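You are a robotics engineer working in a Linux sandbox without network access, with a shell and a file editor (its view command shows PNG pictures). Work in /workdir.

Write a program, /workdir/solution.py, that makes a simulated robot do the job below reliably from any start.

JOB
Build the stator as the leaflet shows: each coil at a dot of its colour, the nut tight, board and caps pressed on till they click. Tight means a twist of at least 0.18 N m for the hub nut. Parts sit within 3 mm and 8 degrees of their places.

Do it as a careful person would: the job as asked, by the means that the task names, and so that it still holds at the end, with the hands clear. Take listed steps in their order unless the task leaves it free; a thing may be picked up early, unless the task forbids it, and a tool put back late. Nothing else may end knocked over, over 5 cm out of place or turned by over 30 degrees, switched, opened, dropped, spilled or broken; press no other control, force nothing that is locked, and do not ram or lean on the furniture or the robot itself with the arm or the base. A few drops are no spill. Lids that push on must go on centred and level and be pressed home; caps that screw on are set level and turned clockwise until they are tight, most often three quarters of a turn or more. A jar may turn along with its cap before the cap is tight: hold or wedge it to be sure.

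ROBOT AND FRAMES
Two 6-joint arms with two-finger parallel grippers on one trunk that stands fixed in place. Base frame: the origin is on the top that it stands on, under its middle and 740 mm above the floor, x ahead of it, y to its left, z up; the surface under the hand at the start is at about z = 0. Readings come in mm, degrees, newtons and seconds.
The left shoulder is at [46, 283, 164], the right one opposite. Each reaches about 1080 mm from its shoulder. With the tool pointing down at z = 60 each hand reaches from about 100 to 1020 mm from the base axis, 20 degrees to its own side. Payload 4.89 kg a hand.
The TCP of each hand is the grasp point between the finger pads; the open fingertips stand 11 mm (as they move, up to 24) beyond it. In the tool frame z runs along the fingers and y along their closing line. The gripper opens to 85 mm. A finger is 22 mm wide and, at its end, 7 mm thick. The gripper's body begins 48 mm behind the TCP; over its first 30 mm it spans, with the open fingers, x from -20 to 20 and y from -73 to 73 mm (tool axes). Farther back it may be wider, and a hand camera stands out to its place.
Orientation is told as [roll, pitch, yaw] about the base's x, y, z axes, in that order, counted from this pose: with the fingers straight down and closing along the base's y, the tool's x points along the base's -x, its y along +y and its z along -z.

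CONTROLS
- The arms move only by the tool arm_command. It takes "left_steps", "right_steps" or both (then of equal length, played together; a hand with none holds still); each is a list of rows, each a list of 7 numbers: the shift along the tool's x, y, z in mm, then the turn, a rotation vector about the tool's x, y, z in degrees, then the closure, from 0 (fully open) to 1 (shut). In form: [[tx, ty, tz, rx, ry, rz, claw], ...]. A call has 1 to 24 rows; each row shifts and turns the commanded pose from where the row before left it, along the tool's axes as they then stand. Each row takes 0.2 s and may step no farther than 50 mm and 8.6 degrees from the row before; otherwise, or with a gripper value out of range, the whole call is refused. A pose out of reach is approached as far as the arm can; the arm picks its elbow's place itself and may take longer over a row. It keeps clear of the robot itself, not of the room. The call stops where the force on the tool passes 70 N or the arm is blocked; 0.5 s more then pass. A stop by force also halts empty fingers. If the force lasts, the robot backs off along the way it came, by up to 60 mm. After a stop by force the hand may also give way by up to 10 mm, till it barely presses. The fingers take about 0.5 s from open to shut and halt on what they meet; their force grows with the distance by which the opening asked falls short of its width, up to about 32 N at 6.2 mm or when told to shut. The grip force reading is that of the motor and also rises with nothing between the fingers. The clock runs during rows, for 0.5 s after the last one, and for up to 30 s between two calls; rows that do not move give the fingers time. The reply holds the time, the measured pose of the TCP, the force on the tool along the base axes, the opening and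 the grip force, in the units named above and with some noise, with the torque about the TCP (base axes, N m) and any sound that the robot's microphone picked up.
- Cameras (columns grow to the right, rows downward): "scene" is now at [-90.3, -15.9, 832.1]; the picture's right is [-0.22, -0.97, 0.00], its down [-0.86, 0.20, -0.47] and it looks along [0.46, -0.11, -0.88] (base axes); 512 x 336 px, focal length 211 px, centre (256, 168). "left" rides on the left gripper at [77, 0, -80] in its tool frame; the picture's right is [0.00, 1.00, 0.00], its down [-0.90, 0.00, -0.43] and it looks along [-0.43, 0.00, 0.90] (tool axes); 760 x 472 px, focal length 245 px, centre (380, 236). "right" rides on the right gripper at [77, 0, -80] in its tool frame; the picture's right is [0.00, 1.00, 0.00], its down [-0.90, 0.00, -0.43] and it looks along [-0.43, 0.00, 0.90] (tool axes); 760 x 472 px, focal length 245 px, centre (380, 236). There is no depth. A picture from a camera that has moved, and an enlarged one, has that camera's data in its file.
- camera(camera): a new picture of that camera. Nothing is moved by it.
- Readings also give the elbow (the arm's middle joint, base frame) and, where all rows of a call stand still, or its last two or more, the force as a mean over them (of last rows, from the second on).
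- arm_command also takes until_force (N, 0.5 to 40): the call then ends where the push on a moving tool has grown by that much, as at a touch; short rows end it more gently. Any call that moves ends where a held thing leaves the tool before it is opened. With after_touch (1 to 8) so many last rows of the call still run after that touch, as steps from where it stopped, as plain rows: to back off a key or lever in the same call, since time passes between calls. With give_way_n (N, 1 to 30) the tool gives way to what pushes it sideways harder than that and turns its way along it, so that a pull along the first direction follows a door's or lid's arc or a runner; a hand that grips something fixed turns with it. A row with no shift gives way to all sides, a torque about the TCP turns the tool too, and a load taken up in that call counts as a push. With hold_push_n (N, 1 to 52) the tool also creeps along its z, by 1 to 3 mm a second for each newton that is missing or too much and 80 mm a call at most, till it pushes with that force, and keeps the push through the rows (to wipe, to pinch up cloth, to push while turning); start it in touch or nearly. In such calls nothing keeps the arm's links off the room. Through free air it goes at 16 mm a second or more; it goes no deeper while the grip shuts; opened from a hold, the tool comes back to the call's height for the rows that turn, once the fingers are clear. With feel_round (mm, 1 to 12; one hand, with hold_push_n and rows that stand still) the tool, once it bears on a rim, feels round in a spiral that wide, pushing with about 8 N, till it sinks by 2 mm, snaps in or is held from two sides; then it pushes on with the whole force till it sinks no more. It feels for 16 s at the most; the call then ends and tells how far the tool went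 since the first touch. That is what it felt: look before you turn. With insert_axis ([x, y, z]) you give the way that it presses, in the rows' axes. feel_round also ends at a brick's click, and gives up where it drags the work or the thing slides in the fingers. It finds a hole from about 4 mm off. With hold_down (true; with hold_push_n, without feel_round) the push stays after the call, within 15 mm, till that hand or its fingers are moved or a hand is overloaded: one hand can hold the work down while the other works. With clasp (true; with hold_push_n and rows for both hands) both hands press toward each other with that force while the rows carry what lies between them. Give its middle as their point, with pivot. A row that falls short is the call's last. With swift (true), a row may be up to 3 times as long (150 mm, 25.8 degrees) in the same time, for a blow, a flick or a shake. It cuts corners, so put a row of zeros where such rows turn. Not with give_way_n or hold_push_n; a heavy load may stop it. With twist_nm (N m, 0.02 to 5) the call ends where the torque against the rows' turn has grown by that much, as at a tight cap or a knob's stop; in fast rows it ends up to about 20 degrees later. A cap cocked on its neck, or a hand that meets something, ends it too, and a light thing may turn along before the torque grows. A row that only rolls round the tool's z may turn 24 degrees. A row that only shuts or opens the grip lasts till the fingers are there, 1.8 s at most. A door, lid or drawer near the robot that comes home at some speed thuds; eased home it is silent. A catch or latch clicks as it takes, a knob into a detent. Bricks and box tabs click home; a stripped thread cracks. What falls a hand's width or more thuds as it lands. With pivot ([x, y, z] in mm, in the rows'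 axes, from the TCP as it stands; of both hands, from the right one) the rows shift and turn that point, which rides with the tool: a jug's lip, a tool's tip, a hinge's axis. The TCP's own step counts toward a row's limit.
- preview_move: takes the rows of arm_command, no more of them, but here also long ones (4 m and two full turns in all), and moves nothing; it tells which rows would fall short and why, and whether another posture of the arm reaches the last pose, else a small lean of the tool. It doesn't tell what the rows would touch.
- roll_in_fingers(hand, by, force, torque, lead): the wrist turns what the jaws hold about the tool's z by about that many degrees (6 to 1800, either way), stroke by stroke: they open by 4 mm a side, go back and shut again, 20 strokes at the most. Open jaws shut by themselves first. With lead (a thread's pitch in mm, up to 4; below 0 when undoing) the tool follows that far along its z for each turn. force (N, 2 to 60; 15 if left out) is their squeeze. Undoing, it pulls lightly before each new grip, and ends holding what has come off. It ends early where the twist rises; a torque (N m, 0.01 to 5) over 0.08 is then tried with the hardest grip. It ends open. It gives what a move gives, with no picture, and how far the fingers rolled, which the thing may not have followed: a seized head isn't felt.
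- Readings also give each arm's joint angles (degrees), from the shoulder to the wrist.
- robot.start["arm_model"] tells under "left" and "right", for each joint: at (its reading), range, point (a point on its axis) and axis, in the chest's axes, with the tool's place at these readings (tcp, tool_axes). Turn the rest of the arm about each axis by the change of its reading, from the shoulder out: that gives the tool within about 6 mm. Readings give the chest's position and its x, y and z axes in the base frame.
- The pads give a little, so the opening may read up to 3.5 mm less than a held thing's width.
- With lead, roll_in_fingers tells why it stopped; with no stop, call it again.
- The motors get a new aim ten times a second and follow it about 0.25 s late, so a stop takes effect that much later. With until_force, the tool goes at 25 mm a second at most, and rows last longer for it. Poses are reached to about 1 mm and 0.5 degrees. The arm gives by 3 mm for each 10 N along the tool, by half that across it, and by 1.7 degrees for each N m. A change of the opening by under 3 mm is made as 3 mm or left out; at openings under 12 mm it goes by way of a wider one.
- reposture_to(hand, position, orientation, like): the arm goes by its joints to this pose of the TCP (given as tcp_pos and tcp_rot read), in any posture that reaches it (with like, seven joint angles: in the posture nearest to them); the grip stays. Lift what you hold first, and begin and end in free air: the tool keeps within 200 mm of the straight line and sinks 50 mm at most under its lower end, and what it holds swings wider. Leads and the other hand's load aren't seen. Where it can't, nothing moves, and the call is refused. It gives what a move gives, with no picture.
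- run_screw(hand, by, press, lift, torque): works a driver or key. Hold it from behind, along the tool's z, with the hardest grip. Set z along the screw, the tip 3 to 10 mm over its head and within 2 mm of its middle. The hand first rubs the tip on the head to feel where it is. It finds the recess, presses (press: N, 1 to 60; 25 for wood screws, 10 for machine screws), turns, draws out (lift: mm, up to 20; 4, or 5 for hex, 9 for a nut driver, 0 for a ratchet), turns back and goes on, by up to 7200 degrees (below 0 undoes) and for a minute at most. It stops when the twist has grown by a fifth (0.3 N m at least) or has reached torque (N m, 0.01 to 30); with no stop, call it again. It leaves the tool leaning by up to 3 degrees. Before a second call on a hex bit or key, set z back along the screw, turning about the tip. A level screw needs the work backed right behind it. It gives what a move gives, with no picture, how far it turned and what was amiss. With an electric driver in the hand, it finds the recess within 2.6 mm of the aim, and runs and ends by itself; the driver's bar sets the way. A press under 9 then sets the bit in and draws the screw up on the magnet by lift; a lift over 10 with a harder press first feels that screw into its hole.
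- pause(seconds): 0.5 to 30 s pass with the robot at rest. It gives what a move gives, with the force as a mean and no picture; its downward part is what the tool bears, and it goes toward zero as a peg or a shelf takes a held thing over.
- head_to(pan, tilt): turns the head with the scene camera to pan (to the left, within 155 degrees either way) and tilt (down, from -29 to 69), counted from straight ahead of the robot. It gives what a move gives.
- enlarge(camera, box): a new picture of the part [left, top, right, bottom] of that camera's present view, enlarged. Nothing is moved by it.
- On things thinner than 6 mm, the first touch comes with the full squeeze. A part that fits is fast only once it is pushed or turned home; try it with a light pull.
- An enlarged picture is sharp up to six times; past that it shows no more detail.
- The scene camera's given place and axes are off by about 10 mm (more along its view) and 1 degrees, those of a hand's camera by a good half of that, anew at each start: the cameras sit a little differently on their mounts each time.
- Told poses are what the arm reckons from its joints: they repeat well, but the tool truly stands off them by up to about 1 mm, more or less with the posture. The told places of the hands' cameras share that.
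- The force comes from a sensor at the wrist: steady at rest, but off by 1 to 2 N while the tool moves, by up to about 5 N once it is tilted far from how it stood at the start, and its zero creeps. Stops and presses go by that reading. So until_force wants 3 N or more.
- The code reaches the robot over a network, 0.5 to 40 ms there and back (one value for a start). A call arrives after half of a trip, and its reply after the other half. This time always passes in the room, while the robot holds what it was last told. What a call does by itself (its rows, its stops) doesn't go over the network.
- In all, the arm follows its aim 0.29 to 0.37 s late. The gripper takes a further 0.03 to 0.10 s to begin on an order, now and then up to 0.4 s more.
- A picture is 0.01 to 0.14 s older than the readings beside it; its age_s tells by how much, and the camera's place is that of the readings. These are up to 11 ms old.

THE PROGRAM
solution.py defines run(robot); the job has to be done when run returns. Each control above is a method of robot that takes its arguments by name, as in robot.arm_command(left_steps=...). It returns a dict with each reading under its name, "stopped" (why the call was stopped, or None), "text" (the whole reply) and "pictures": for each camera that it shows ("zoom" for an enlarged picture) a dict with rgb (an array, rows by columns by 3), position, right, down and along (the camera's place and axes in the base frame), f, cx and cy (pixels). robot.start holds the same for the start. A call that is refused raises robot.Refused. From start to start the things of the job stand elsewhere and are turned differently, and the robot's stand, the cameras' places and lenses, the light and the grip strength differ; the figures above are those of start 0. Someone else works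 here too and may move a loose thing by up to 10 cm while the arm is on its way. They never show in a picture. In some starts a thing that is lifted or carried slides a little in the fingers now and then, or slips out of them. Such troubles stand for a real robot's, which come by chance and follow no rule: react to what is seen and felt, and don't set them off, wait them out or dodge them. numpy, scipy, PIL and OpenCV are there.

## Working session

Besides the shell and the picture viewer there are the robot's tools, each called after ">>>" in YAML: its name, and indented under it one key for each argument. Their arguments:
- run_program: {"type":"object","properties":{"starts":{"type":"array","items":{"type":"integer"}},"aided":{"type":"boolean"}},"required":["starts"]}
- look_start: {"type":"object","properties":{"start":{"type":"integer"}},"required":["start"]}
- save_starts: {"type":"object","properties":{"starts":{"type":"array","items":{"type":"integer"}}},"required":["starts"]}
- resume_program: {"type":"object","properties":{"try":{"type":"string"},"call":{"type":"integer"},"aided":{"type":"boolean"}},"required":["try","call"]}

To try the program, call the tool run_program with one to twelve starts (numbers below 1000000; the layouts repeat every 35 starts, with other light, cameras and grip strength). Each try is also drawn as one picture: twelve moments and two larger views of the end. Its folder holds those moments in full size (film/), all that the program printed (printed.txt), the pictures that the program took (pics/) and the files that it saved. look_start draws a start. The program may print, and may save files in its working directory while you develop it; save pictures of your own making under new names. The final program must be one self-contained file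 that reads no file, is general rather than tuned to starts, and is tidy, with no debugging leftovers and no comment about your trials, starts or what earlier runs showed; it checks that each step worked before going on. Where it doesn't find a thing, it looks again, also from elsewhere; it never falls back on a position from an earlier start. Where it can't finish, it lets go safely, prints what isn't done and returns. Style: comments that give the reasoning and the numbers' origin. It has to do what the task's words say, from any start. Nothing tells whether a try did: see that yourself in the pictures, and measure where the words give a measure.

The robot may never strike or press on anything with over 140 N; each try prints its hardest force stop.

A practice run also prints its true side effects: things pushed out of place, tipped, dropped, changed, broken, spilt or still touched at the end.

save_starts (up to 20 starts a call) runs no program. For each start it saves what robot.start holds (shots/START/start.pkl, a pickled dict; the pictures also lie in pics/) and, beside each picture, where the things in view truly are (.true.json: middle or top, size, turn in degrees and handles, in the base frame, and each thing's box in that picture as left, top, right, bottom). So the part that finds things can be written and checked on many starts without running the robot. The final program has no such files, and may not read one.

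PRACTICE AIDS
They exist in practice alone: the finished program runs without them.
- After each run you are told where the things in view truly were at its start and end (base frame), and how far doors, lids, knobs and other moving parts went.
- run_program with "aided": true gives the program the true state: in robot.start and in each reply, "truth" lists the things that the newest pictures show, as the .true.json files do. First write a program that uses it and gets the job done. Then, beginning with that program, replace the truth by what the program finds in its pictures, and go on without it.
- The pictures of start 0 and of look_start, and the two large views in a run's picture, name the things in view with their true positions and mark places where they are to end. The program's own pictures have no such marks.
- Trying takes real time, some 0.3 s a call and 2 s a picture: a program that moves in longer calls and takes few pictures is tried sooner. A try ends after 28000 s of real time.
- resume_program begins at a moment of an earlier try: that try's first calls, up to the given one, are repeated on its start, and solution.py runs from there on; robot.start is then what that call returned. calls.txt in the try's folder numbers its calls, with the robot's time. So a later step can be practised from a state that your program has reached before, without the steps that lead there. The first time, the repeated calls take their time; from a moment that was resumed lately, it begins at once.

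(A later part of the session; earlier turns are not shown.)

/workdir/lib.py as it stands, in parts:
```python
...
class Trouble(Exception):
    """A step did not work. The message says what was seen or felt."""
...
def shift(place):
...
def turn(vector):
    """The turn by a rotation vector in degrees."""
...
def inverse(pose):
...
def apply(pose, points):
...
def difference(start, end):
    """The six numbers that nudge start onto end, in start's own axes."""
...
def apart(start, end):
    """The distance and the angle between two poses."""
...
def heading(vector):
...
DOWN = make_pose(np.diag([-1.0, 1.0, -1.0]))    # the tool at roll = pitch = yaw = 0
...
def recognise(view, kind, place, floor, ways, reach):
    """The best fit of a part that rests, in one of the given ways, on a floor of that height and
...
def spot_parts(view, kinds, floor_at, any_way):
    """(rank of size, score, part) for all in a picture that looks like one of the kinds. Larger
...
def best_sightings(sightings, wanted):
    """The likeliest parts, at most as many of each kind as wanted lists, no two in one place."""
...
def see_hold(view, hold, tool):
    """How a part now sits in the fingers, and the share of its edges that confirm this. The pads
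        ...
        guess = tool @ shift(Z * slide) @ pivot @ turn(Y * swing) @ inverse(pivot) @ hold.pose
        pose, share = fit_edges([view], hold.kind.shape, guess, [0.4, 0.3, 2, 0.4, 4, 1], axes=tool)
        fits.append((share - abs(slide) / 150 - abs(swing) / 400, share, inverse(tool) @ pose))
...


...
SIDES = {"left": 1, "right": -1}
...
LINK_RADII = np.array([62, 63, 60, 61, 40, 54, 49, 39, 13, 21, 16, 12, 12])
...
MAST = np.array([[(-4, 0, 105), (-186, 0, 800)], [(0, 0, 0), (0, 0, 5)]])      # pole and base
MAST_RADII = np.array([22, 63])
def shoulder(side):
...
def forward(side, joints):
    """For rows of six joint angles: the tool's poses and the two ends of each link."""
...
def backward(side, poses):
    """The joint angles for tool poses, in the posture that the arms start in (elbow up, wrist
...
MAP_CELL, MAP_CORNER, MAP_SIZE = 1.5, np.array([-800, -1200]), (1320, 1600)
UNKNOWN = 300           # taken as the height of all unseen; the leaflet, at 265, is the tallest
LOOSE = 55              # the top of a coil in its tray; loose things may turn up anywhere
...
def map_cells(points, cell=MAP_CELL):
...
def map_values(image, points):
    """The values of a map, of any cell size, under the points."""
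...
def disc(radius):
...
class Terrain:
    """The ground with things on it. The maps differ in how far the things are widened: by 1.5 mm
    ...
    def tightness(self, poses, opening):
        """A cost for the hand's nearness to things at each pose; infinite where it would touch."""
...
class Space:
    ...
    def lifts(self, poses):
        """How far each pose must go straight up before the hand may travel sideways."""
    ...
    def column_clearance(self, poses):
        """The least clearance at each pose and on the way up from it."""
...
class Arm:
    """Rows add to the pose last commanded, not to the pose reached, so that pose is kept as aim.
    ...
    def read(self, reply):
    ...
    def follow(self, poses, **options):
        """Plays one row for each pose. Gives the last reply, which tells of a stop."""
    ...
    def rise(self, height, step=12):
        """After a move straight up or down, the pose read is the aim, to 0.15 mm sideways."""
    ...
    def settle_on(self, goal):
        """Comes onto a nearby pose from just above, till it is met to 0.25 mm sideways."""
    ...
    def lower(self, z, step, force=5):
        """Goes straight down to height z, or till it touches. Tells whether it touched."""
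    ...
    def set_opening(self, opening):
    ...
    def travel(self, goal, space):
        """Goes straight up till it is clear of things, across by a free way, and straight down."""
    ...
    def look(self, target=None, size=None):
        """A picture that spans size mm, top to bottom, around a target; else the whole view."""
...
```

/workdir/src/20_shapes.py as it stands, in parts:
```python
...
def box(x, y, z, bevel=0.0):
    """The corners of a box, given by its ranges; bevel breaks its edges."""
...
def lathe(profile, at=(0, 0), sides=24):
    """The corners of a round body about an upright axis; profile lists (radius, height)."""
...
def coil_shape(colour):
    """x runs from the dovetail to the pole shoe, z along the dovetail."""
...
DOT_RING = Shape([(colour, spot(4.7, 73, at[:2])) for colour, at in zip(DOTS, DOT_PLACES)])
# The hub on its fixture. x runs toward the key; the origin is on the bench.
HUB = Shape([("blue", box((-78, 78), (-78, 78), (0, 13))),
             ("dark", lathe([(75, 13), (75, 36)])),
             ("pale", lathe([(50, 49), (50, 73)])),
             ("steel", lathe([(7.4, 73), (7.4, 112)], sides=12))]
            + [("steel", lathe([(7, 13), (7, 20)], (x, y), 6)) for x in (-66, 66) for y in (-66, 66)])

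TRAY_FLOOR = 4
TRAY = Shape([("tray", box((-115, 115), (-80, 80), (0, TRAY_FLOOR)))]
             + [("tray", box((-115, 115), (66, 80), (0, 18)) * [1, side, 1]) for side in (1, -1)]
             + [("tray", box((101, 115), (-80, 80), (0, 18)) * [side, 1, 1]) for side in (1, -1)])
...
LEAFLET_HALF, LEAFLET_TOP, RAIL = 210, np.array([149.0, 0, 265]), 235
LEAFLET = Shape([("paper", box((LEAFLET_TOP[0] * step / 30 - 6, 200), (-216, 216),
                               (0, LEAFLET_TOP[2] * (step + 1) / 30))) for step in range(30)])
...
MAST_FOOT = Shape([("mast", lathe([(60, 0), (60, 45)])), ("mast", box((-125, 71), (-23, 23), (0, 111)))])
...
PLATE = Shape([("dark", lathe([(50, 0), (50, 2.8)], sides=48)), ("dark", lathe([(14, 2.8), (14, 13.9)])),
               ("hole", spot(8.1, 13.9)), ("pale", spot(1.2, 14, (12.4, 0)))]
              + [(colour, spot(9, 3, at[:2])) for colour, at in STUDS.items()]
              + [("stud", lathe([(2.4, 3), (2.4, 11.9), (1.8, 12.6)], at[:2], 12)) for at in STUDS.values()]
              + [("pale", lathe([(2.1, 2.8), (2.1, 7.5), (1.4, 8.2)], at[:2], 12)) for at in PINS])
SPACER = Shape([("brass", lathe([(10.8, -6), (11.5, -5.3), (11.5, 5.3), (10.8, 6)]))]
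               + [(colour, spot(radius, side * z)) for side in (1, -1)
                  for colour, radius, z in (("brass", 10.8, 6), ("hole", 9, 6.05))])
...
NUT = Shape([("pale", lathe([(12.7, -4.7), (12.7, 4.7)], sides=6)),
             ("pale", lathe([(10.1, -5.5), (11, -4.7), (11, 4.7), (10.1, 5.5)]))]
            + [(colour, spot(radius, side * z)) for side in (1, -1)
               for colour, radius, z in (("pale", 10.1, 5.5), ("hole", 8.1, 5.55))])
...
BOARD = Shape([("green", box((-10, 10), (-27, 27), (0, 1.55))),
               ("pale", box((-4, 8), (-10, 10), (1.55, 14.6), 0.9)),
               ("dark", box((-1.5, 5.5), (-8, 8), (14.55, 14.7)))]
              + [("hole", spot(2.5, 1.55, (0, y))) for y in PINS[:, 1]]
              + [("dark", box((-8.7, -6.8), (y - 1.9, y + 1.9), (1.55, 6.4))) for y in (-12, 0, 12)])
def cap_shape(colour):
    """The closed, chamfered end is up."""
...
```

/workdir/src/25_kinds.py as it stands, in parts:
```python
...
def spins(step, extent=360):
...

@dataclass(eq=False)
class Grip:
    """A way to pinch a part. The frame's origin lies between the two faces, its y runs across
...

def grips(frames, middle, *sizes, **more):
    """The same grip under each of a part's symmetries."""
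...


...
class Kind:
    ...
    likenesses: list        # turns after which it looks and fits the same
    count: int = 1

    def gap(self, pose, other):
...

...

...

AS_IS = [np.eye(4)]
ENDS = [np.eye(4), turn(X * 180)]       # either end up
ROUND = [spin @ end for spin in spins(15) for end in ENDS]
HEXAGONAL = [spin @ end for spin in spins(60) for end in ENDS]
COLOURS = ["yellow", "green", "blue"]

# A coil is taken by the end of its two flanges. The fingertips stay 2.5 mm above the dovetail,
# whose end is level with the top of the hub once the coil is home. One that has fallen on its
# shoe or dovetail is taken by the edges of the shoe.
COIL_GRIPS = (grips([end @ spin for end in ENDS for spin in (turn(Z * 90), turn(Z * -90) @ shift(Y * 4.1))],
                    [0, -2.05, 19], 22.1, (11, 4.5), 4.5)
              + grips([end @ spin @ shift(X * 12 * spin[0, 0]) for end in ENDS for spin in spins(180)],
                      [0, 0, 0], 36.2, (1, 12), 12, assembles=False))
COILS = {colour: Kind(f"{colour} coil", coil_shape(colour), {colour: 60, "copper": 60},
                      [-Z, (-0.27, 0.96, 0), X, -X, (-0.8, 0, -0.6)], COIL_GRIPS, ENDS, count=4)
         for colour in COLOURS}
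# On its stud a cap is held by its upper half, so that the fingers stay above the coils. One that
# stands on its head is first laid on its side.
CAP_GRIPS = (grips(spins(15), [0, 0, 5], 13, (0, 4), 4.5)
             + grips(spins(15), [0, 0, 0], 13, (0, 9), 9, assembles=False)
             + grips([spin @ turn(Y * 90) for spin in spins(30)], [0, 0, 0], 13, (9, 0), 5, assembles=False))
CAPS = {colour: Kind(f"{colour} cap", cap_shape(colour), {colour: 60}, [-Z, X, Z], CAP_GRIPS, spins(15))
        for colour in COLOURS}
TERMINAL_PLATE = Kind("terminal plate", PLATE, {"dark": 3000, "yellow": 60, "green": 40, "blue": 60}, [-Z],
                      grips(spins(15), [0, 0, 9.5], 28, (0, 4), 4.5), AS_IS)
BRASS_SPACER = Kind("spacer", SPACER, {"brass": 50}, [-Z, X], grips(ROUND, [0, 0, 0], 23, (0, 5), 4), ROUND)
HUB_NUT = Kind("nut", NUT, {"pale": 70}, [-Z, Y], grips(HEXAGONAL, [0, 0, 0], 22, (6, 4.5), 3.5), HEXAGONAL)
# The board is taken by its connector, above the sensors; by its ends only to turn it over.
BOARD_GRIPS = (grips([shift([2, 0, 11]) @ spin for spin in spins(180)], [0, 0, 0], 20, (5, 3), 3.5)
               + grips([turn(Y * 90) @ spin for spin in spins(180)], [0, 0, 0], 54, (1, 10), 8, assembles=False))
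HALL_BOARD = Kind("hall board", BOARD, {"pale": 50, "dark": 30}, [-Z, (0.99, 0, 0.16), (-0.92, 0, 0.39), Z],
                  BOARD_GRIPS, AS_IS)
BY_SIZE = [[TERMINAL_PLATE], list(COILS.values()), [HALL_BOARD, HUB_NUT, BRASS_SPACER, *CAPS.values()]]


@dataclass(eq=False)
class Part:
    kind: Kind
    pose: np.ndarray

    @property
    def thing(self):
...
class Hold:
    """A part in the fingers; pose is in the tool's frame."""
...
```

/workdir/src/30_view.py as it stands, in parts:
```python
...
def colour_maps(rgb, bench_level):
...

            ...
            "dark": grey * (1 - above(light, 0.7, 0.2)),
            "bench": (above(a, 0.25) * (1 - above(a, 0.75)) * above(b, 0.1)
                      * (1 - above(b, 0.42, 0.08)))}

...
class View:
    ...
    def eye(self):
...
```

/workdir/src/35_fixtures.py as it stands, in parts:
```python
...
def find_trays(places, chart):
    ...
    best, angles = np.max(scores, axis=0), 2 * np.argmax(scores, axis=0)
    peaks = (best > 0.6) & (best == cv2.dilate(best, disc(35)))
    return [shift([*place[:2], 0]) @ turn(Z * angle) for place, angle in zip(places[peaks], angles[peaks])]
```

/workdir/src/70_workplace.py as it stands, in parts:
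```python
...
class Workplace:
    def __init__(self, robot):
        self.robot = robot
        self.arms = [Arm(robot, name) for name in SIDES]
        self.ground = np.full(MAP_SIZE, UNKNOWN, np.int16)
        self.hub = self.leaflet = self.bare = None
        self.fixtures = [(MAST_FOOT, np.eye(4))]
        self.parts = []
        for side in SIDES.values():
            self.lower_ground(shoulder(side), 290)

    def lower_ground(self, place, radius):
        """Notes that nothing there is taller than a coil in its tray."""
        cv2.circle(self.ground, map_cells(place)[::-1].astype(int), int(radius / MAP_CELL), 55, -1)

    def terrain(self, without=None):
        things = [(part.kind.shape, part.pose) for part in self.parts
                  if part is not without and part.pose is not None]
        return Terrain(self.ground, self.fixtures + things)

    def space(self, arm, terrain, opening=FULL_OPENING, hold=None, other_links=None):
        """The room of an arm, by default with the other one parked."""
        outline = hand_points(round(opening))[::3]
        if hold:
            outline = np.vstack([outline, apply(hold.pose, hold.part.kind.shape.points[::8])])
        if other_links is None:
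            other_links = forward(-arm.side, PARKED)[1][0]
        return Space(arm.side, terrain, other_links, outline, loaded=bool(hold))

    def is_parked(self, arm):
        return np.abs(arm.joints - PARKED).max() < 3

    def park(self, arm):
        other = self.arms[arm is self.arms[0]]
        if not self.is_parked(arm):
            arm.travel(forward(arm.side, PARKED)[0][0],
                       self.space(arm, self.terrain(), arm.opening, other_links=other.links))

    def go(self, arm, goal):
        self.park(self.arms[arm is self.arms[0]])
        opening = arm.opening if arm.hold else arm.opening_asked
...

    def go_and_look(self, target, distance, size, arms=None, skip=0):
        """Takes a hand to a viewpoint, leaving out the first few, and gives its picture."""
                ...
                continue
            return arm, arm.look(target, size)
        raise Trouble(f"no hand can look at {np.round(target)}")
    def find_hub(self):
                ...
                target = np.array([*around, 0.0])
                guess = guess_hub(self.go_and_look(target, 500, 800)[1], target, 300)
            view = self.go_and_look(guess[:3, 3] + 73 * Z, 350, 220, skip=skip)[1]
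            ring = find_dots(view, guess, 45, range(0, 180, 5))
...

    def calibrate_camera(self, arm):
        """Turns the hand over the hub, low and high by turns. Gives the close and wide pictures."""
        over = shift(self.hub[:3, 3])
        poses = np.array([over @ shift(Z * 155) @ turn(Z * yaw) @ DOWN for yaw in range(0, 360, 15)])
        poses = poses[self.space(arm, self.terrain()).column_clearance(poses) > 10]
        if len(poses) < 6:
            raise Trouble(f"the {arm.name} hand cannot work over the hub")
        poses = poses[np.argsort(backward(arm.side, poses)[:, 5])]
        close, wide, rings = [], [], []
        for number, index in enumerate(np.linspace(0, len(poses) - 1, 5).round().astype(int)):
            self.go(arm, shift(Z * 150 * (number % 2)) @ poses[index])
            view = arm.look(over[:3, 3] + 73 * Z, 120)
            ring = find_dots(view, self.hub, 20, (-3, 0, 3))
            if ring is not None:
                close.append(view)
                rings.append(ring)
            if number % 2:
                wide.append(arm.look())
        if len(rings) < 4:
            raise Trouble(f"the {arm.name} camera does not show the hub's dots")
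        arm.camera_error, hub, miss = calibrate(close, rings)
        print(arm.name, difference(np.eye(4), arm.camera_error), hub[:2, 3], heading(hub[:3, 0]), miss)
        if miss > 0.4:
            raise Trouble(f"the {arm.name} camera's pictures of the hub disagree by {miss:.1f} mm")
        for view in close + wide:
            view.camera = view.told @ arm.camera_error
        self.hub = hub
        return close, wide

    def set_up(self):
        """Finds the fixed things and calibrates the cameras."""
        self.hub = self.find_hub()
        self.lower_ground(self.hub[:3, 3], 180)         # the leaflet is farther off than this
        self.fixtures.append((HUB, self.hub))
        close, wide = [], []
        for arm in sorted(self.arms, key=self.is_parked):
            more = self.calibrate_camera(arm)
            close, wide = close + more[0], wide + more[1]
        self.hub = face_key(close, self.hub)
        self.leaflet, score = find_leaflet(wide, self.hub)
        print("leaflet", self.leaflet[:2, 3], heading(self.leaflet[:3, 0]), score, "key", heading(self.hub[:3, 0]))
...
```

View /workdir/v/a.png

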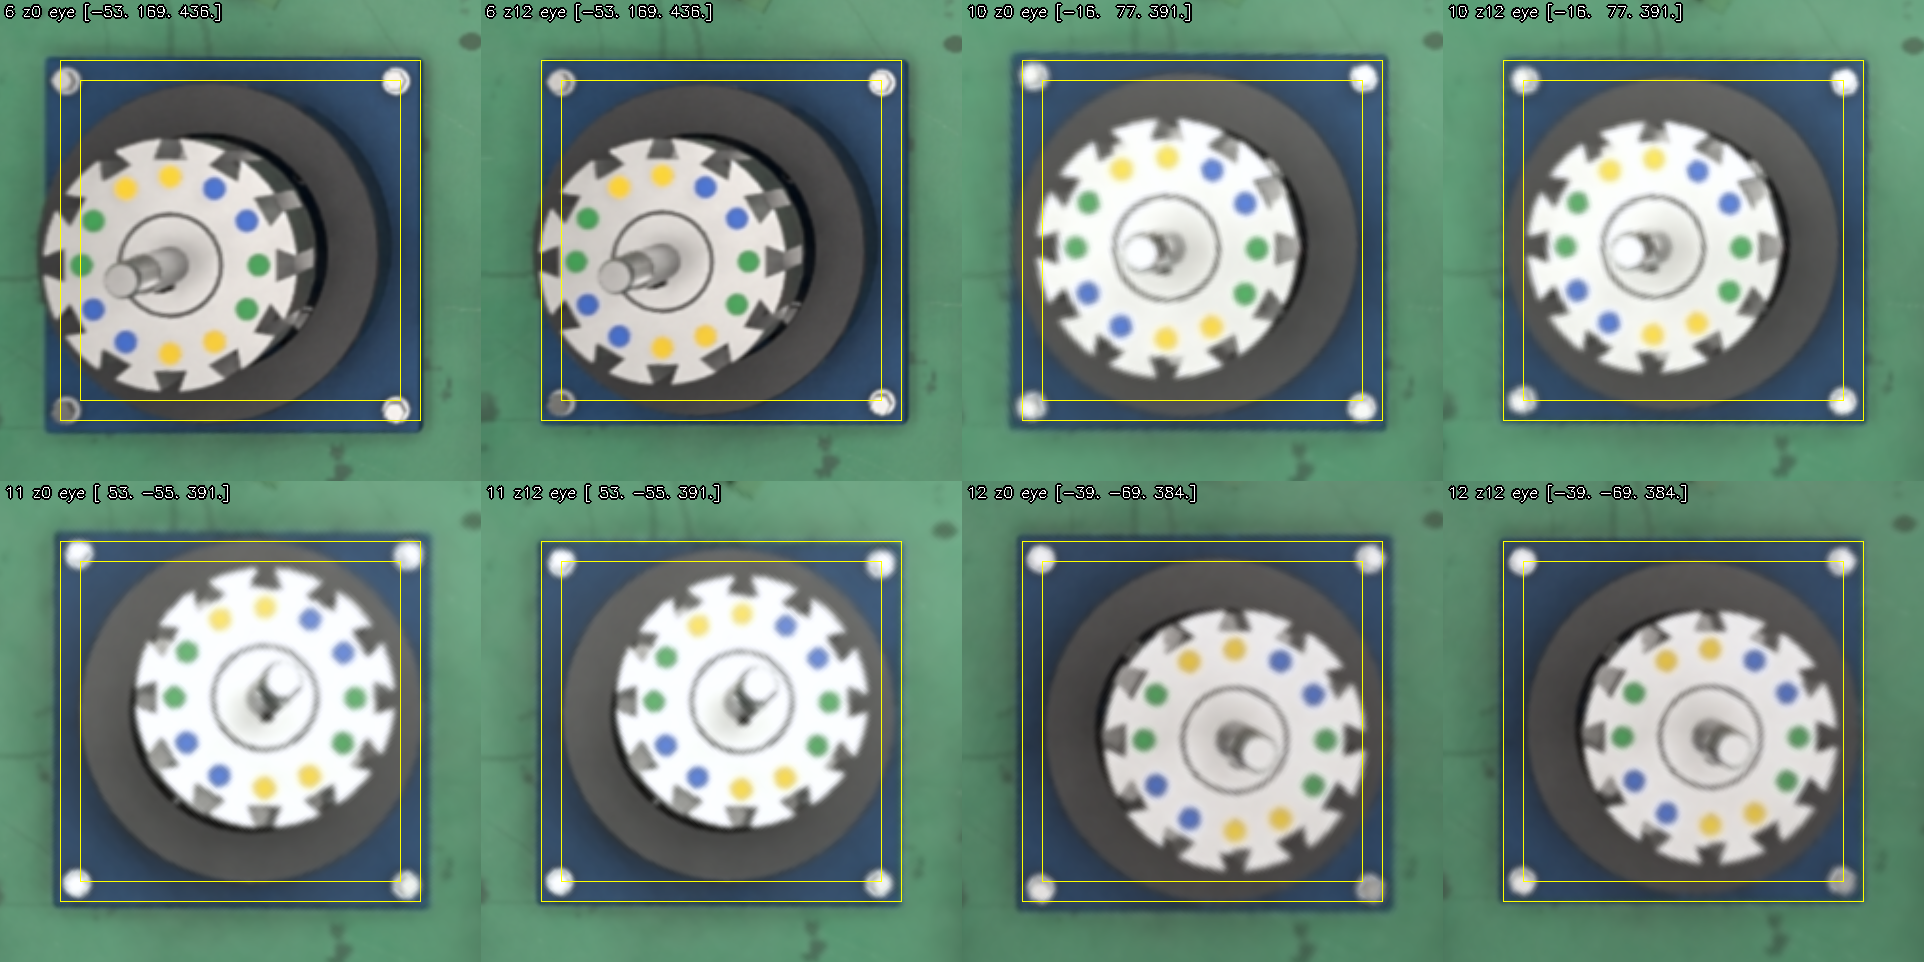

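```bash
cd /workdir && python - <<'EOF'
p='src/20_shapes.py';s=open(p).read()
s=s.replace('box((-78, 78), (-78, 78), (0, 13))','box((-90, 90), (-90, 90), (0, 13))').replace('lathe([(75, 13), (75, 36)])','lathe([(77, 13), (77, 36)])').replace('lathe([(7, 13), (7, 20)], (x, y), 6)) for x in (-66, 66) for y in (-66, 66)','lathe([(7, 13), (7, 19)], (x, y), 6)) for x in (-79, 79) for y in (-79, 79)')
open(p,'w').write(s)
p='src/30_view.py';s=open(p).read()
s=s.replace('''(above(a, 0.25) * (1 - above(a, 0.75)) * above(b, 0.1)
''','''(above(a, 0.18) * (1 - above(a, 0.75)) * above(b, 0.08)
''')
open(p,'w').write(s)
p='src/35_fixtures.py';s=open(p).read()
s=s.replace('(best > 0.6)','(best > 0.5)')
open(p,'w').write(s)
p='src/25_kinds.py';s=open(p).read()
old=s[s.index('def grips(frames'):s.index('@dataclass(eq=False)\nclass Kind')]
s=s.replace(old,'''def grips(symmetries, frame, *sizes, **more):
    """The same grip under each of a part's symmetries, and with the hand either way round."""
    return [Grip(symmetry @ frame @ flip, *sizes, **more) for symmetry in symmetries for flip in spins(180)]


''')
old=s[s.index('AS_IS = '):s.index('BY_SIZE = ')]
s=s.replace(old,'''AS_IS = [np.eye(4)]
ENDS = [np.eye(4), turn(X * 180)]       # either end up
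COLOURS = ["yellow", "green", "blue"]


def either_end(turns):
    return [spin @ end for spin in turns for end in ENDS]


# A coil is taken by the end of its two flanges. The fingertips stay 2.5 mm above the dovetail,
# whose end is level with the top of the hub once the coil is home. One that has fallen on its
# shoe or dovetail is taken by the edges of the shoe.
COIL_GRIPS = (grips(ENDS, shift([2.05, 0, 19]) @ turn(Z * 90), 22.1, (11, 4.5), 4.5)
              + grips(ENDS, shift(X * 14), 36.2, (1, 12), 12, assembles=False))
COILS = {colour: Kind(f"{colour} coil", coil_shape(colour), {colour: 60, "copper": 60},
                      [-Z, (-0.27, 0.96, 0), X, -X, (-0.8, 0, -0.6)], COIL_GRIPS, ENDS)
         for colour in COLOURS}

# On its stud a cap is held by its upper half, so that the fingers stay above the coils. One that
# stands on its head is first laid on its side.
CAP_GRIPS = (grips(spins(15, 180), shift(Z * 5), 13, (0, 4), 4.5)
             + grips(spins(15, 180), np.eye(4), 13, (0, 9), 9, assembles=False)
             + grips(spins(30), turn(Y * 90), 13, (9, 0), 5, assembles=False))
CAPS = {colour: Kind(f"{colour} cap", cap_shape(colour), {colour: 60}, [-Z, X, Z], CAP_GRIPS, spins(15))
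        for colour in COLOURS}

TERMINAL_PLATE = Kind("terminal plate", PLATE, {"dark": 3000, "yellow": 60, "green": 40, "blue": 60}, [-Z],
                      grips(spins(15, 180), shift(Z * 9.5), 28, (0, 4), 4.5), AS_IS)
BRASS_SPACER = Kind("spacer", SPACER, {"brass": 50}, [-Z, X],
                    grips(either_end(spins(15, 180)), np.eye(4), 23, (0, 5), 4), either_end(spins(15)))
HUB_NUT = Kind("nut", NUT, {"pale": 70}, [-Z, Y],
               grips(either_end(spins(60, 180)), np.eye(4), 22, (6, 4.5), 3.5), either_end(spins(60)))

# The board is taken by its connector, above the sensors; by its ends only to turn it over.
BOARD_GRIPS = (grips(AS_IS, shift([2, 0, 11]), 20, (5, 3), 3.5)
               + grips(AS_IS, turn(Y * 90), 54, (1, 10), 8, assembles=False))
HALL_BOARD = Kind("hall board", BOARD, {"pale": 50, "dark": 30}, [-Z, (0.99, 0, 0.16), (-0.92, 0, 0.39), Z],
                  BOARD_GRIPS, AS_IS)

''')
s=s.replace('''    count: int = 1
''','')
open(p,'w').write(s)

p='src/70_workplace.py';s=open(p).read()
old=s[s.index('    def __init__(self, robot):'):s.index('    def space(self')]
s=s.replace(old,'''    def __init__(self, robot):
        self.robot = robot
        self.arms = [Arm(robot, name) for name in SIDES]
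        self.ground = np.full(MAP_SIZE, UNKNOWN, np.int16)
        for side in SIDES.values():
            self.lower_ground(shoulder(side), 290)
        self.hub = self.leaflet = None
        self.fixtures = [(MAST_FOOT, np.eye(4))]
        self.trays, self.spots = [], []         # spots are places of bare bench
        self.loose, self.seated = [], {}        # the parts that lie about; the part in each seat

    def lower_ground(self, place, radius):
        """Notes that nothing there is taller than a coil in its tray."""
        cv2.circle(self.ground, map_cells(place)[::-1].astype(int), int(radius / MAP_CELL), LOOSE, -1)

    def things(self, without=None):
        """(shape, pose) of all that is known, but for the trays."""
        return self.fixtures + [part.thing for part in [*self.loose, *self.seated.values()]
                                if part is not without]

    def terrain(self, without=None):
        return Terrain(self.ground, self.things(without) + [(TRAY, tray) for tray in self.trays])

    def floor_at(self, place):
        return TRAY_FLOOR * any((np.abs(apply(inverse(tray), place)) < TRAY.corners.max(0))[:2].all()
                                for tray in self.trays)

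    def other(self, arm):
        return self.arms[arm is self.arms[0]]

''')
s=s.replace('hold.part.kind.shape','hold.kind.shape')
s=s.replace('''        other = self.arms[arm is self.arms[0]]
        if not self.is_parked(arm):
            arm.travel(forward(arm.side, PARKED)[0][0],
                       self.space(arm, self.terrain(), arm.opening, other_links=other.links))''','''        if not self.is_parked(arm):
            arm.travel(forward(arm.side, PARKED)[0][0],
                       self.space(arm, self.terrain(), arm.opening, other_links=self.other(arm).links))''')
s=s.replace('self.park(self.arms[arm is self.arms[0]])','self.park(self.other(arm))')
s=s.replace('''    def go_and_look(''','''    def look(self, arm, target, size):
        """A hand's picture, less what shows the robot."""
        links = zip([*arm.links[:7], *self.other(arm).links, *MAST], [*LINK_RADII[:7], *LINK_RADII, *MAST_RADII])
        return arm.look(target, size).without(capsules=links)

    def go_and_look(''')
s=s.replace('return arm, arm.look(target, size)','return self.look(arm, target, size)')
s=s.replace('self.go_and_look(target, 500, 800)[1]','self.go_and_look(target, 500, 800)').replace('350, 220, skip=skip)[1]','350, 220, skip=skip)')
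old=s[s.index('    def calibrate_camera('):]
s=s.replace(old,'''    def calibrate_camera(self, arm):
        """Turns the hand over the hub: low above its middle, and high to either side of it. Gives
        the close and the wide pictures."""
        space, close, wide, rings = self.space(arm, self.terrain()), [], [], []
        for share, offset in zip(np.linspace(0, 1, 5), [(0, 0, 0), (0, 110, -150), (0, 0, 0), (0, -110, -150), (0, 0, 0)]):
            poses = np.array([shift(self.hub[:3, 3] + Z * 155) @ spin @ DOWN @ shift(offset) for spin in spins(15)])
            poses = poses[(space.column_clearance(poses) > 10) & (space.lifts(poses) < 40)]
            if len(poses) == 0:
                continue
            poses = poses[np.argsort(backward(arm.side, poses)[:, 5])]
            pose = poses[round(share * (len(poses) - 1))]
            self.go(arm, shift(Z * space.lifts(pose[None])) @ pose)
            view = arm.look(self.hub[:3, 3] + 73 * Z, 120)
            ring = find_dots(view, self.hub, 20, (-3, 0, 3))
            if ring is not None:
                close.append(view)
                rings.append(ring)
            if any(offset):
                wide.append(arm.look())
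        if len(rings) < 4:
            raise Trouble(f"the {arm.name} camera does not show the hub's dots")
        arm.camera_error, self.hub, miss = calibrate(close, rings)
        log(arm.name, difference(np.eye(4), arm.camera_error), self.hub[:2, 3], heading(self.hub[:3, 0]), miss)
        if miss > 0.5:
            raise Trouble(f"the {arm.name} camera's pictures of the hub disagree by {miss:.1f} mm")
        for view in close + wide:
            view.camera = view.told @ arm.camera_error
        return close, wide

    def set_up(self):
        """Finds the fixed things and calibrates the cameras."""
        self.hub = self.find_hub()
        self.lower_ground(self.hub[:3, 3], 180)         # the leaflet is farther off than this
        self.fixtures.append((HUB, self.hub))
        close, wide = [], []
        for arm in sorted(self.arms, key=self.is_parked):
            more = self.calibrate_camera(arm)
            close, wide = close + more[0], wide + more[1]
        self.hub = face_key(close, self.hub)
        self.leaflet, score = find_leaflet(wide, self.hub)
        log("leaflet", self.leaflet[:2, 3], heading(self.leaflet[:3, 0]), score, "key", heading(self.hub[:3, 0]))
        if score < 0.45:
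            raise Trouble("the leaflet was not found")
        self.fixtures[1:] = [(HUB, self.hub), (LEAFLET, self.leaflet)]
        # The station's bench is 1400 mm long; what lies beyond it and behind the rail stays unknown.
        bench = map_cells(apply(self.leaflet, box((-800, RAIL), (-700, 700), (0, 0))))
        cv2.fillConvexPoly(self.ground, cv2.convexHull(bench[:, ::-1].astype(np.int32)), 0)

    def tiles(self, sweep):
        """Places whose pictures together cover the bench; each sweep has them elsewhere."""
        busy = min(self.arms, key=self.is_parked)
        columns = sorted(np.array([-480, -160, 160, 480]) + (0, 110, -110)[sweep % 3],
                         key=lambda y: np.linalg.norm(apply(self.leaflet, [0, y, 0]) - shoulder(busy.side)))
        return [apply(self.leaflet, [x - 60 * (sweep % 3), y, 0]) for number, y in enumerate(columns)
                for x in (-380, -140, 100)[::(-1) ** number] if x < 0 or abs(y) > LEAFLET_HALF]

    def sweep(self, places, skip):
        """Pictures of those places that a hand can look at, less what shows known things."""
        for place in places:
            try:
                yield self.go_and_look(place, 440, 400, skip=skip).without(self.things())
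            except Trouble as trouble:
                print(trouble)

    def missing(self):
        """The kind of each part that is still needed and whose place is not known."""
        kinds = [seat.kind for seat in SEATS if seat not in self.seated]
        for part in self.loose:
            kinds.remove(part.kind)
        return kinds

    def sightings(self, view, any_way):
        """The parts in a picture; those behind the rail belong to other stations."""
        kinds = {seat.kind for seat in SEATS if seat not in self.seated}
        return [sighting for sighting in spot_parts(view, kinds, self.floor_at, any_way)
                if map_values(self.ground, sighting[2].pose[:3, 3]) == 0]

    def survey(self):
        """Finds the trays, the bare bench and the parts anew."""
        self.loose, self.trays = [], []
        views = list(self.sweep(self.tiles(0), 0))
        places, chart = chart_bench(views, self.hub[:3, 3])
        self.trays = find_trays(places, chart)
        bare = (cv2.erode(cv2.blur(chart, (5, 5)), disc(12)) > 0.3) & (map_values(self.ground, places) == 0)
        self.spots = places[::10, ::10][bare[::10, ::10]] * [1, 1, 0]
        sightings = [sighting for view in views for sighting in self.sightings(view, False)]
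        self.loose = best_sightings(sightings, self.missing())
        log("trays", [(tray[:2, 3], heading(tray[:3, 0])) for tray in self.trays], len(self.spots))
        log("parts", [(s[2].kind.name, s[2].pose[:2, 3].round(), round(s[1], 2)) for s in sightings if s[2] in self.loose])

    def search(self, near):
        """Looks for the missing parts: first at a place, then all over the bench, from ever new sides."""
        wanted, known, sightings = self.missing(), self.loose, []
        for number in range(4):
            places = sorted(self.tiles(number), key=lambda place: np.linalg.norm(place - near))
            for view in self.sweep([near * [1, 1, 0], *places] if number else [near * [1, 1, 0]], 3 * number):
                sightings += self.sightings(view, True)
                found = best_sightings(sightings, wanted)
                log("search", [(s[2].kind.name, s[2].pose[:3, 3].round(), round(s[1], 2)) for s in sightings if s[2] in found])
                if sum(score > 0.25 for _, score, part in sightings if part in found) == len(wanted):
                    self.loose = known + found
                    return
        self.loose = known + best_sightings(sightings, wanted)

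    def forget(self, place, radius):
        self.loose = [part for part in self.loose if np.linalg.norm((part.pose[:3, 3] - place)[:2]) > radius]


''')
open(p,'w').write(s)
EOF
cat > src/80_builder.py <<'EOF'
# ---------------------------------------------------------------------------------------------
# Choosing grips, and putting the parts in
# ---------------------------------------------------------------------------------------------

LEANS = (0, -15, 15, -25, 25, -35, 35, -45, 45)     # of the tool, when a part is put down
STEEPEST = np.cos(np.radians(56))       # a hand that leans more would meet the bench
HOME = 1.5                              # how far above its seat a part may seem once it is home


@dataclass(eq=False)
class Plan:
    """Which hand takes which part how, and where it puts it: end is the part's pose there."""
    cost: float
    arm: Arm
    part: Part
    hold: Hold
    end: np.ndarray = None

    @property
    def tool(self):
        return self.part.pose @ inverse(self.hold.pose)


class Builder(Workplace):
    def base(self, seat):
        """The shape and the last known pose of what a seat is measured from."""
        if seat.on_plate:
            return next(part.thing for part in self.seated.values() if part.kind is TERMINAL_PLATE)
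        return DOT_RING, self.hub

    def hand_costs(self, arm, poses, terrain, opening):
        costs = terrain.tightness(poses, opening)
        fits = np.isfinite(costs)
        if fits.any():
            costs[fits] += self.effort(arm, poses[fits], self.space(arm, terrain, opening))
        return costs

    def picks(self, part, grips, leans):
        """Plans, as yet without an end, for all ways to take a part with these grips."""
        up = part.pose[2, :3]
        floor = (part.kind.shape.corners @ up).min() + 1.8
        holds, covers = [], []
        for grip, lean in itertools.product(grips, leans):
            axes = part.pose @ grip.frame @ turn(Y * lean)
            if abs(axes[2, 1]) < 0.3 and axes[2, 2] > STEEPEST:
                tool, cover = grip.tool(lean, up, floor)
                if cover > 0.3:
                    holds.append(Hold(part.kind, grip, inverse(tool)))
                    covers.append(2 * (1 - cover) + 8 * abs(axes[2, 1]))
        plans, terrain = [], self.terrain(without=part)
        for arm, gape in itertools.product(self.arms, {hold.grip.gape for hold in holds}):
            chosen = [number for number, hold in enumerate(holds) if hold.grip.gape == gape]
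            tools = np.array([part.pose @ inverse(holds[number].pose) for number in chosen])
            plans += [Plan(cost + covers[number], arm, part, holds[number])
                      for number, cost in zip(chosen, self.hand_costs(arm, tools, terrain, gape))
                      if np.isfinite(cost)]
        return sorted(plans, key=lambda plan: plan.cost)

    def best_end(self, arm, hold, ends, terrain, penalties=0.0):
        """The least cost of putting a held part in any of these poses, and that pose."""
        tools = ends @ inverse(hold.pose)
        costs = np.where(-tools[:, 2, 2] > STEEPEST, penalties, np.inf)
        fits = np.isfinite(costs)
        if fits.any():
            costs[fits] += self.hand_costs(arm, tools[fits], terrain, hold.grip.release)
        return costs.min(), ends[costs.argmin()]

    def best_seating(self, arm, hold, seat, terrain):
        ends = self.base(seat)[1] @ seat.place @ np.array(seat.kind.likenesses)
        penalties = 0.0
        if seat.kind is HUB_NUT:        # the wrist needs room for its strokes
            penalties = np.nan_to_num(np.abs(backward(arm.side, ends @ inverse(hold.pose))[:, 5])) / 30
        return self.best_end(arm, hold, ends, terrain, penalties)

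    def best_spot(self, arm, hold, near, terrain):
        """The best way to stand a held part on bare bench where a hand can work at ease."""
        spots = self.spots[map_values(terrain.widest, self.spots) == 0]
        tools = np.array([shift(spot + 30 * Z) @ spin @ DOWN for spot in spots for spin in spins(90)])
        room = self.space(arm, terrain).column_clearance(tools).reshape(-1, 4)
        spots = spots[(room > 25).sum(1) >= 3]
        spots = spots[np.argsort(np.linalg.norm(spots - near, axis=1))[:12]]
        if len(spots) == 0:
            return np.inf, None
        standing = hold.kind.standing(inverse(hold.grip.frame))
        ends = np.array([shift(spot) @ spin @ standing for spot in spots for spin in spins(30)])
        return self.best_end(arm, hold, ends, terrain, np.linalg.norm(ends[:, :3, 3] - near, axis=1) / 150)

    def plan(self, parts, seat):
        """The easiest way to take one of these parts to the seat; if there is none, to a spot
        from where it can be taken there next."""
        terrain, plans = self.terrain(), []
        for part in parts:
            for plan in self.picks(part, [grip for grip in part.kind.grips if grip.assembles], [0]):
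                if (part.pose @ plan.hold.grip.frame)[2, 2] > 0.95 and not any(
                        other.cost < plan.cost for other in plans):
                    cost, plan.end = self.best_seating(plan.arm, plan.hold, seat, terrain)
                    plan.cost += cost
                    plans.append(plan)
        if any(np.isfinite(plan.cost) for plan in plans):
            return min(plans, key=lambda plan: plan.cost), True
        for part, rights in itertools.product(parts, (True, False)):
            grips = [grip for grip in part.kind.grips if (abs(grip.frame[2, 2]) > 0.9) == rights]
            plans, terrain = self.picks(part, grips, LEANS)[:12], self.terrain(without=part)
            for plan in plans:
                cost, plan.end = self.best_spot(plan.arm, plan.hold, part.pose[:3, 3], terrain)
                plan.cost += cost
            if any(np.isfinite(plan.cost) for plan in plans):
                return min(plans, key=lambda plan: plan.cost), False
        raise Trouble(f"no hand can take the {seat.kind.name} to its seat")

    def above(self, arm, tool, least=0.0):
        """The lowest pose over tool, and at least that far over it, where the hand may travel."""
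        space = self.space(arm, self.terrain(), arm.opening if arm.hold else arm.opening_asked, arm.hold)
        return shift(Z * max(space.lifts(tool[None])[0], least)) @ tool

    def look_again(self, arm, part):
        """Corrects a part's pose from just above it; it may have been moved in the meantime."""
        kind, middle = part.kind, apply(part.pose, part.kind.shape.corners).mean(0)
        view = self.look(arm, middle, 2 * kind.shape.radius + 40).behind(self.things(without=part))
        score, pose = recognise(view, kind, middle, self.floor_at(middle), kind.rests, 14)
        log("look", kind.name, round(score, 2), pose[:3, 3], difference(part.pose, pose), picture=(view, kind.shape, pose))
        if score < 0.25:
            raise Gone(f"the {kind.name} is not at {middle.round()}", middle)
        part.pose = pose

    def approach(self, seat):
        """Takes a hand over a part for this seat. Gives the plan, and whether it ends at the seat."""
        parts = [part for part in self.loose if part.kind is seat.kind]
        plan, final = self.plan(parts, seat)
        for _ in range(4):
            arm = plan.arm
            arm.opening_asked = plan.hold.grip.gape
            self.go(arm, self.above(arm, plan.tool, 50))
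            self.look_again(arm, plan.part)
            plan, final = self.plan([plan.part], seat)
            distance, angle = apart(arm.pose, self.above(arm, plan.tool, 50))
            if plan.arm is arm and plan.hold.grip.gape == arm.opening_asked and distance < 20 and angle < 20:
                return plan, final
        raise Trouble(f"the {seat.kind.name} seems to lie differently at each look")

    def pick(self, plan):
        arm, grip, place = plan.arm, plan.hold.grip, plan.part.pose[:3, 3]
        arm.settle_on(self.above(arm, plan.tool, 50))
        if arm.lower(plan.tool[2, 3], 4) and arm.pose[2, 3] > plan.tool[2, 3] + 2:
            raise Gone(f"the fingers met something on the way to the {plan.part.kind.name}", place)
        arm.follow([arm.aim] * 2)
        arm.set_opening(grip.width - 7)         # the full squeeze
        log("grip", arm.name, arm.opening, difference(plan.tool, arm.pose), arm.force)
        if not -3.5 < arm.opening - grip.width < 1.5:
            raise Gone(f"the fingers shut to {arm.opening:.0f} mm on the {plan.part.kind.name}", place)
        self.loose.remove(plan.part)
        # The pads centre the part between them; otherwise it stays where it was seen.
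        offset = difference(plan.tool, arm.pose)[:3] * [1, 0, 1]
        arm.hold = Hold(plan.hold.kind, grip, shift(-offset) @ plan.hold.pose)

    def check_hold(self, arm):
        hold = arm.hold
        middle = apply(arm.pose @ hold.pose, hold.kind.shape.corners).mean(0)
        view = arm.look(middle, 2.2 * hold.kind.shape.radius)
        pose, share = see_hold(view, hold, arm.pose)
        log("hold", round(share, 2), pose[:3, 3] - hold.pose[:3, 3], difference(np.eye(4), pose @ inverse(hold.pose))[3:], picture=(view, hold.kind.shape, arm.pose @ pose))
        if share > 0.3:
            hold.pose = pose

    def measure_base(self, arm, seat):
        """The pose of hub or plate as this hand sees it from here. The arm's own error differs from
        posture to posture, and the plate has some play."""
        shape, pose = self.base(seat)
        others = [thing for thing in self.things() if thing[1] is not pose or thing[0] is HUB]
        if arm.hold:
            others.append((arm.hold.kind.shape, arm.pose @ arm.hold.pose))
        view = self.look(arm, apply(pose, shape.corners).mean(0), 110).behind(others)
        pose, share = fit_edges([view], shape, pose, [1.5, 1.5, 0.7, 0.3, 0.3, 2], widest=2.2)
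        log("base", round(share, 2), pose[:3, 3], difference(self.base(seat)[1], pose), picture=(view, shape, pose))
        if share < 0.4:
            raise Trouble(f"the place for the {seat.name} is not in sight")
        return pose

    def release(self, arm):
        """Lets go and rises clear. Gives the part as it was last held."""
        hold, arm.hold = arm.hold, None
        part = Part(hold.kind, arm.pose @ hold.pose)
        arm.set_opening(hold.grip.release)
        return part

    def withdraw(self, arm):
        arm.aim = arm.pose
        arm.rise(self.above(arm, arm.pose, 50)[2, 3] - arm.pose[2, 3], 6)

    def put_down(self, arm, end):
        """Stands the held part on the bench."""
        self.go(arm, self.above(arm, end @ inverse(arm.hold.pose)))
        self.check_hold(arm)
        tool = end @ inverse(arm.hold.pose)
        arm.settle_on(self.above(arm, tool))
        arm.lower(tool[2, 3] + 8, 4)
        touched = arm.lower(tool[2, 3] - 3, 1, force=3)
        log("down", touched, arm.pose[2, 3] - tool[2, 3], arm.force)
        if arm.pose[2, 3] > tool[2, 3] + 5:
            raise Trouble(f"something is in the way at {end[:3, 3].round()}")
        self.release(arm)
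        self.loose.append(Part(arm.hold.kind if arm.hold else self.last_kind, end))
        self.withdraw(arm)
EOF
cat > src/15_log.py <<'EOF'
def log(*a, **k):
    pass


EOF
```

```text
(no output)
```

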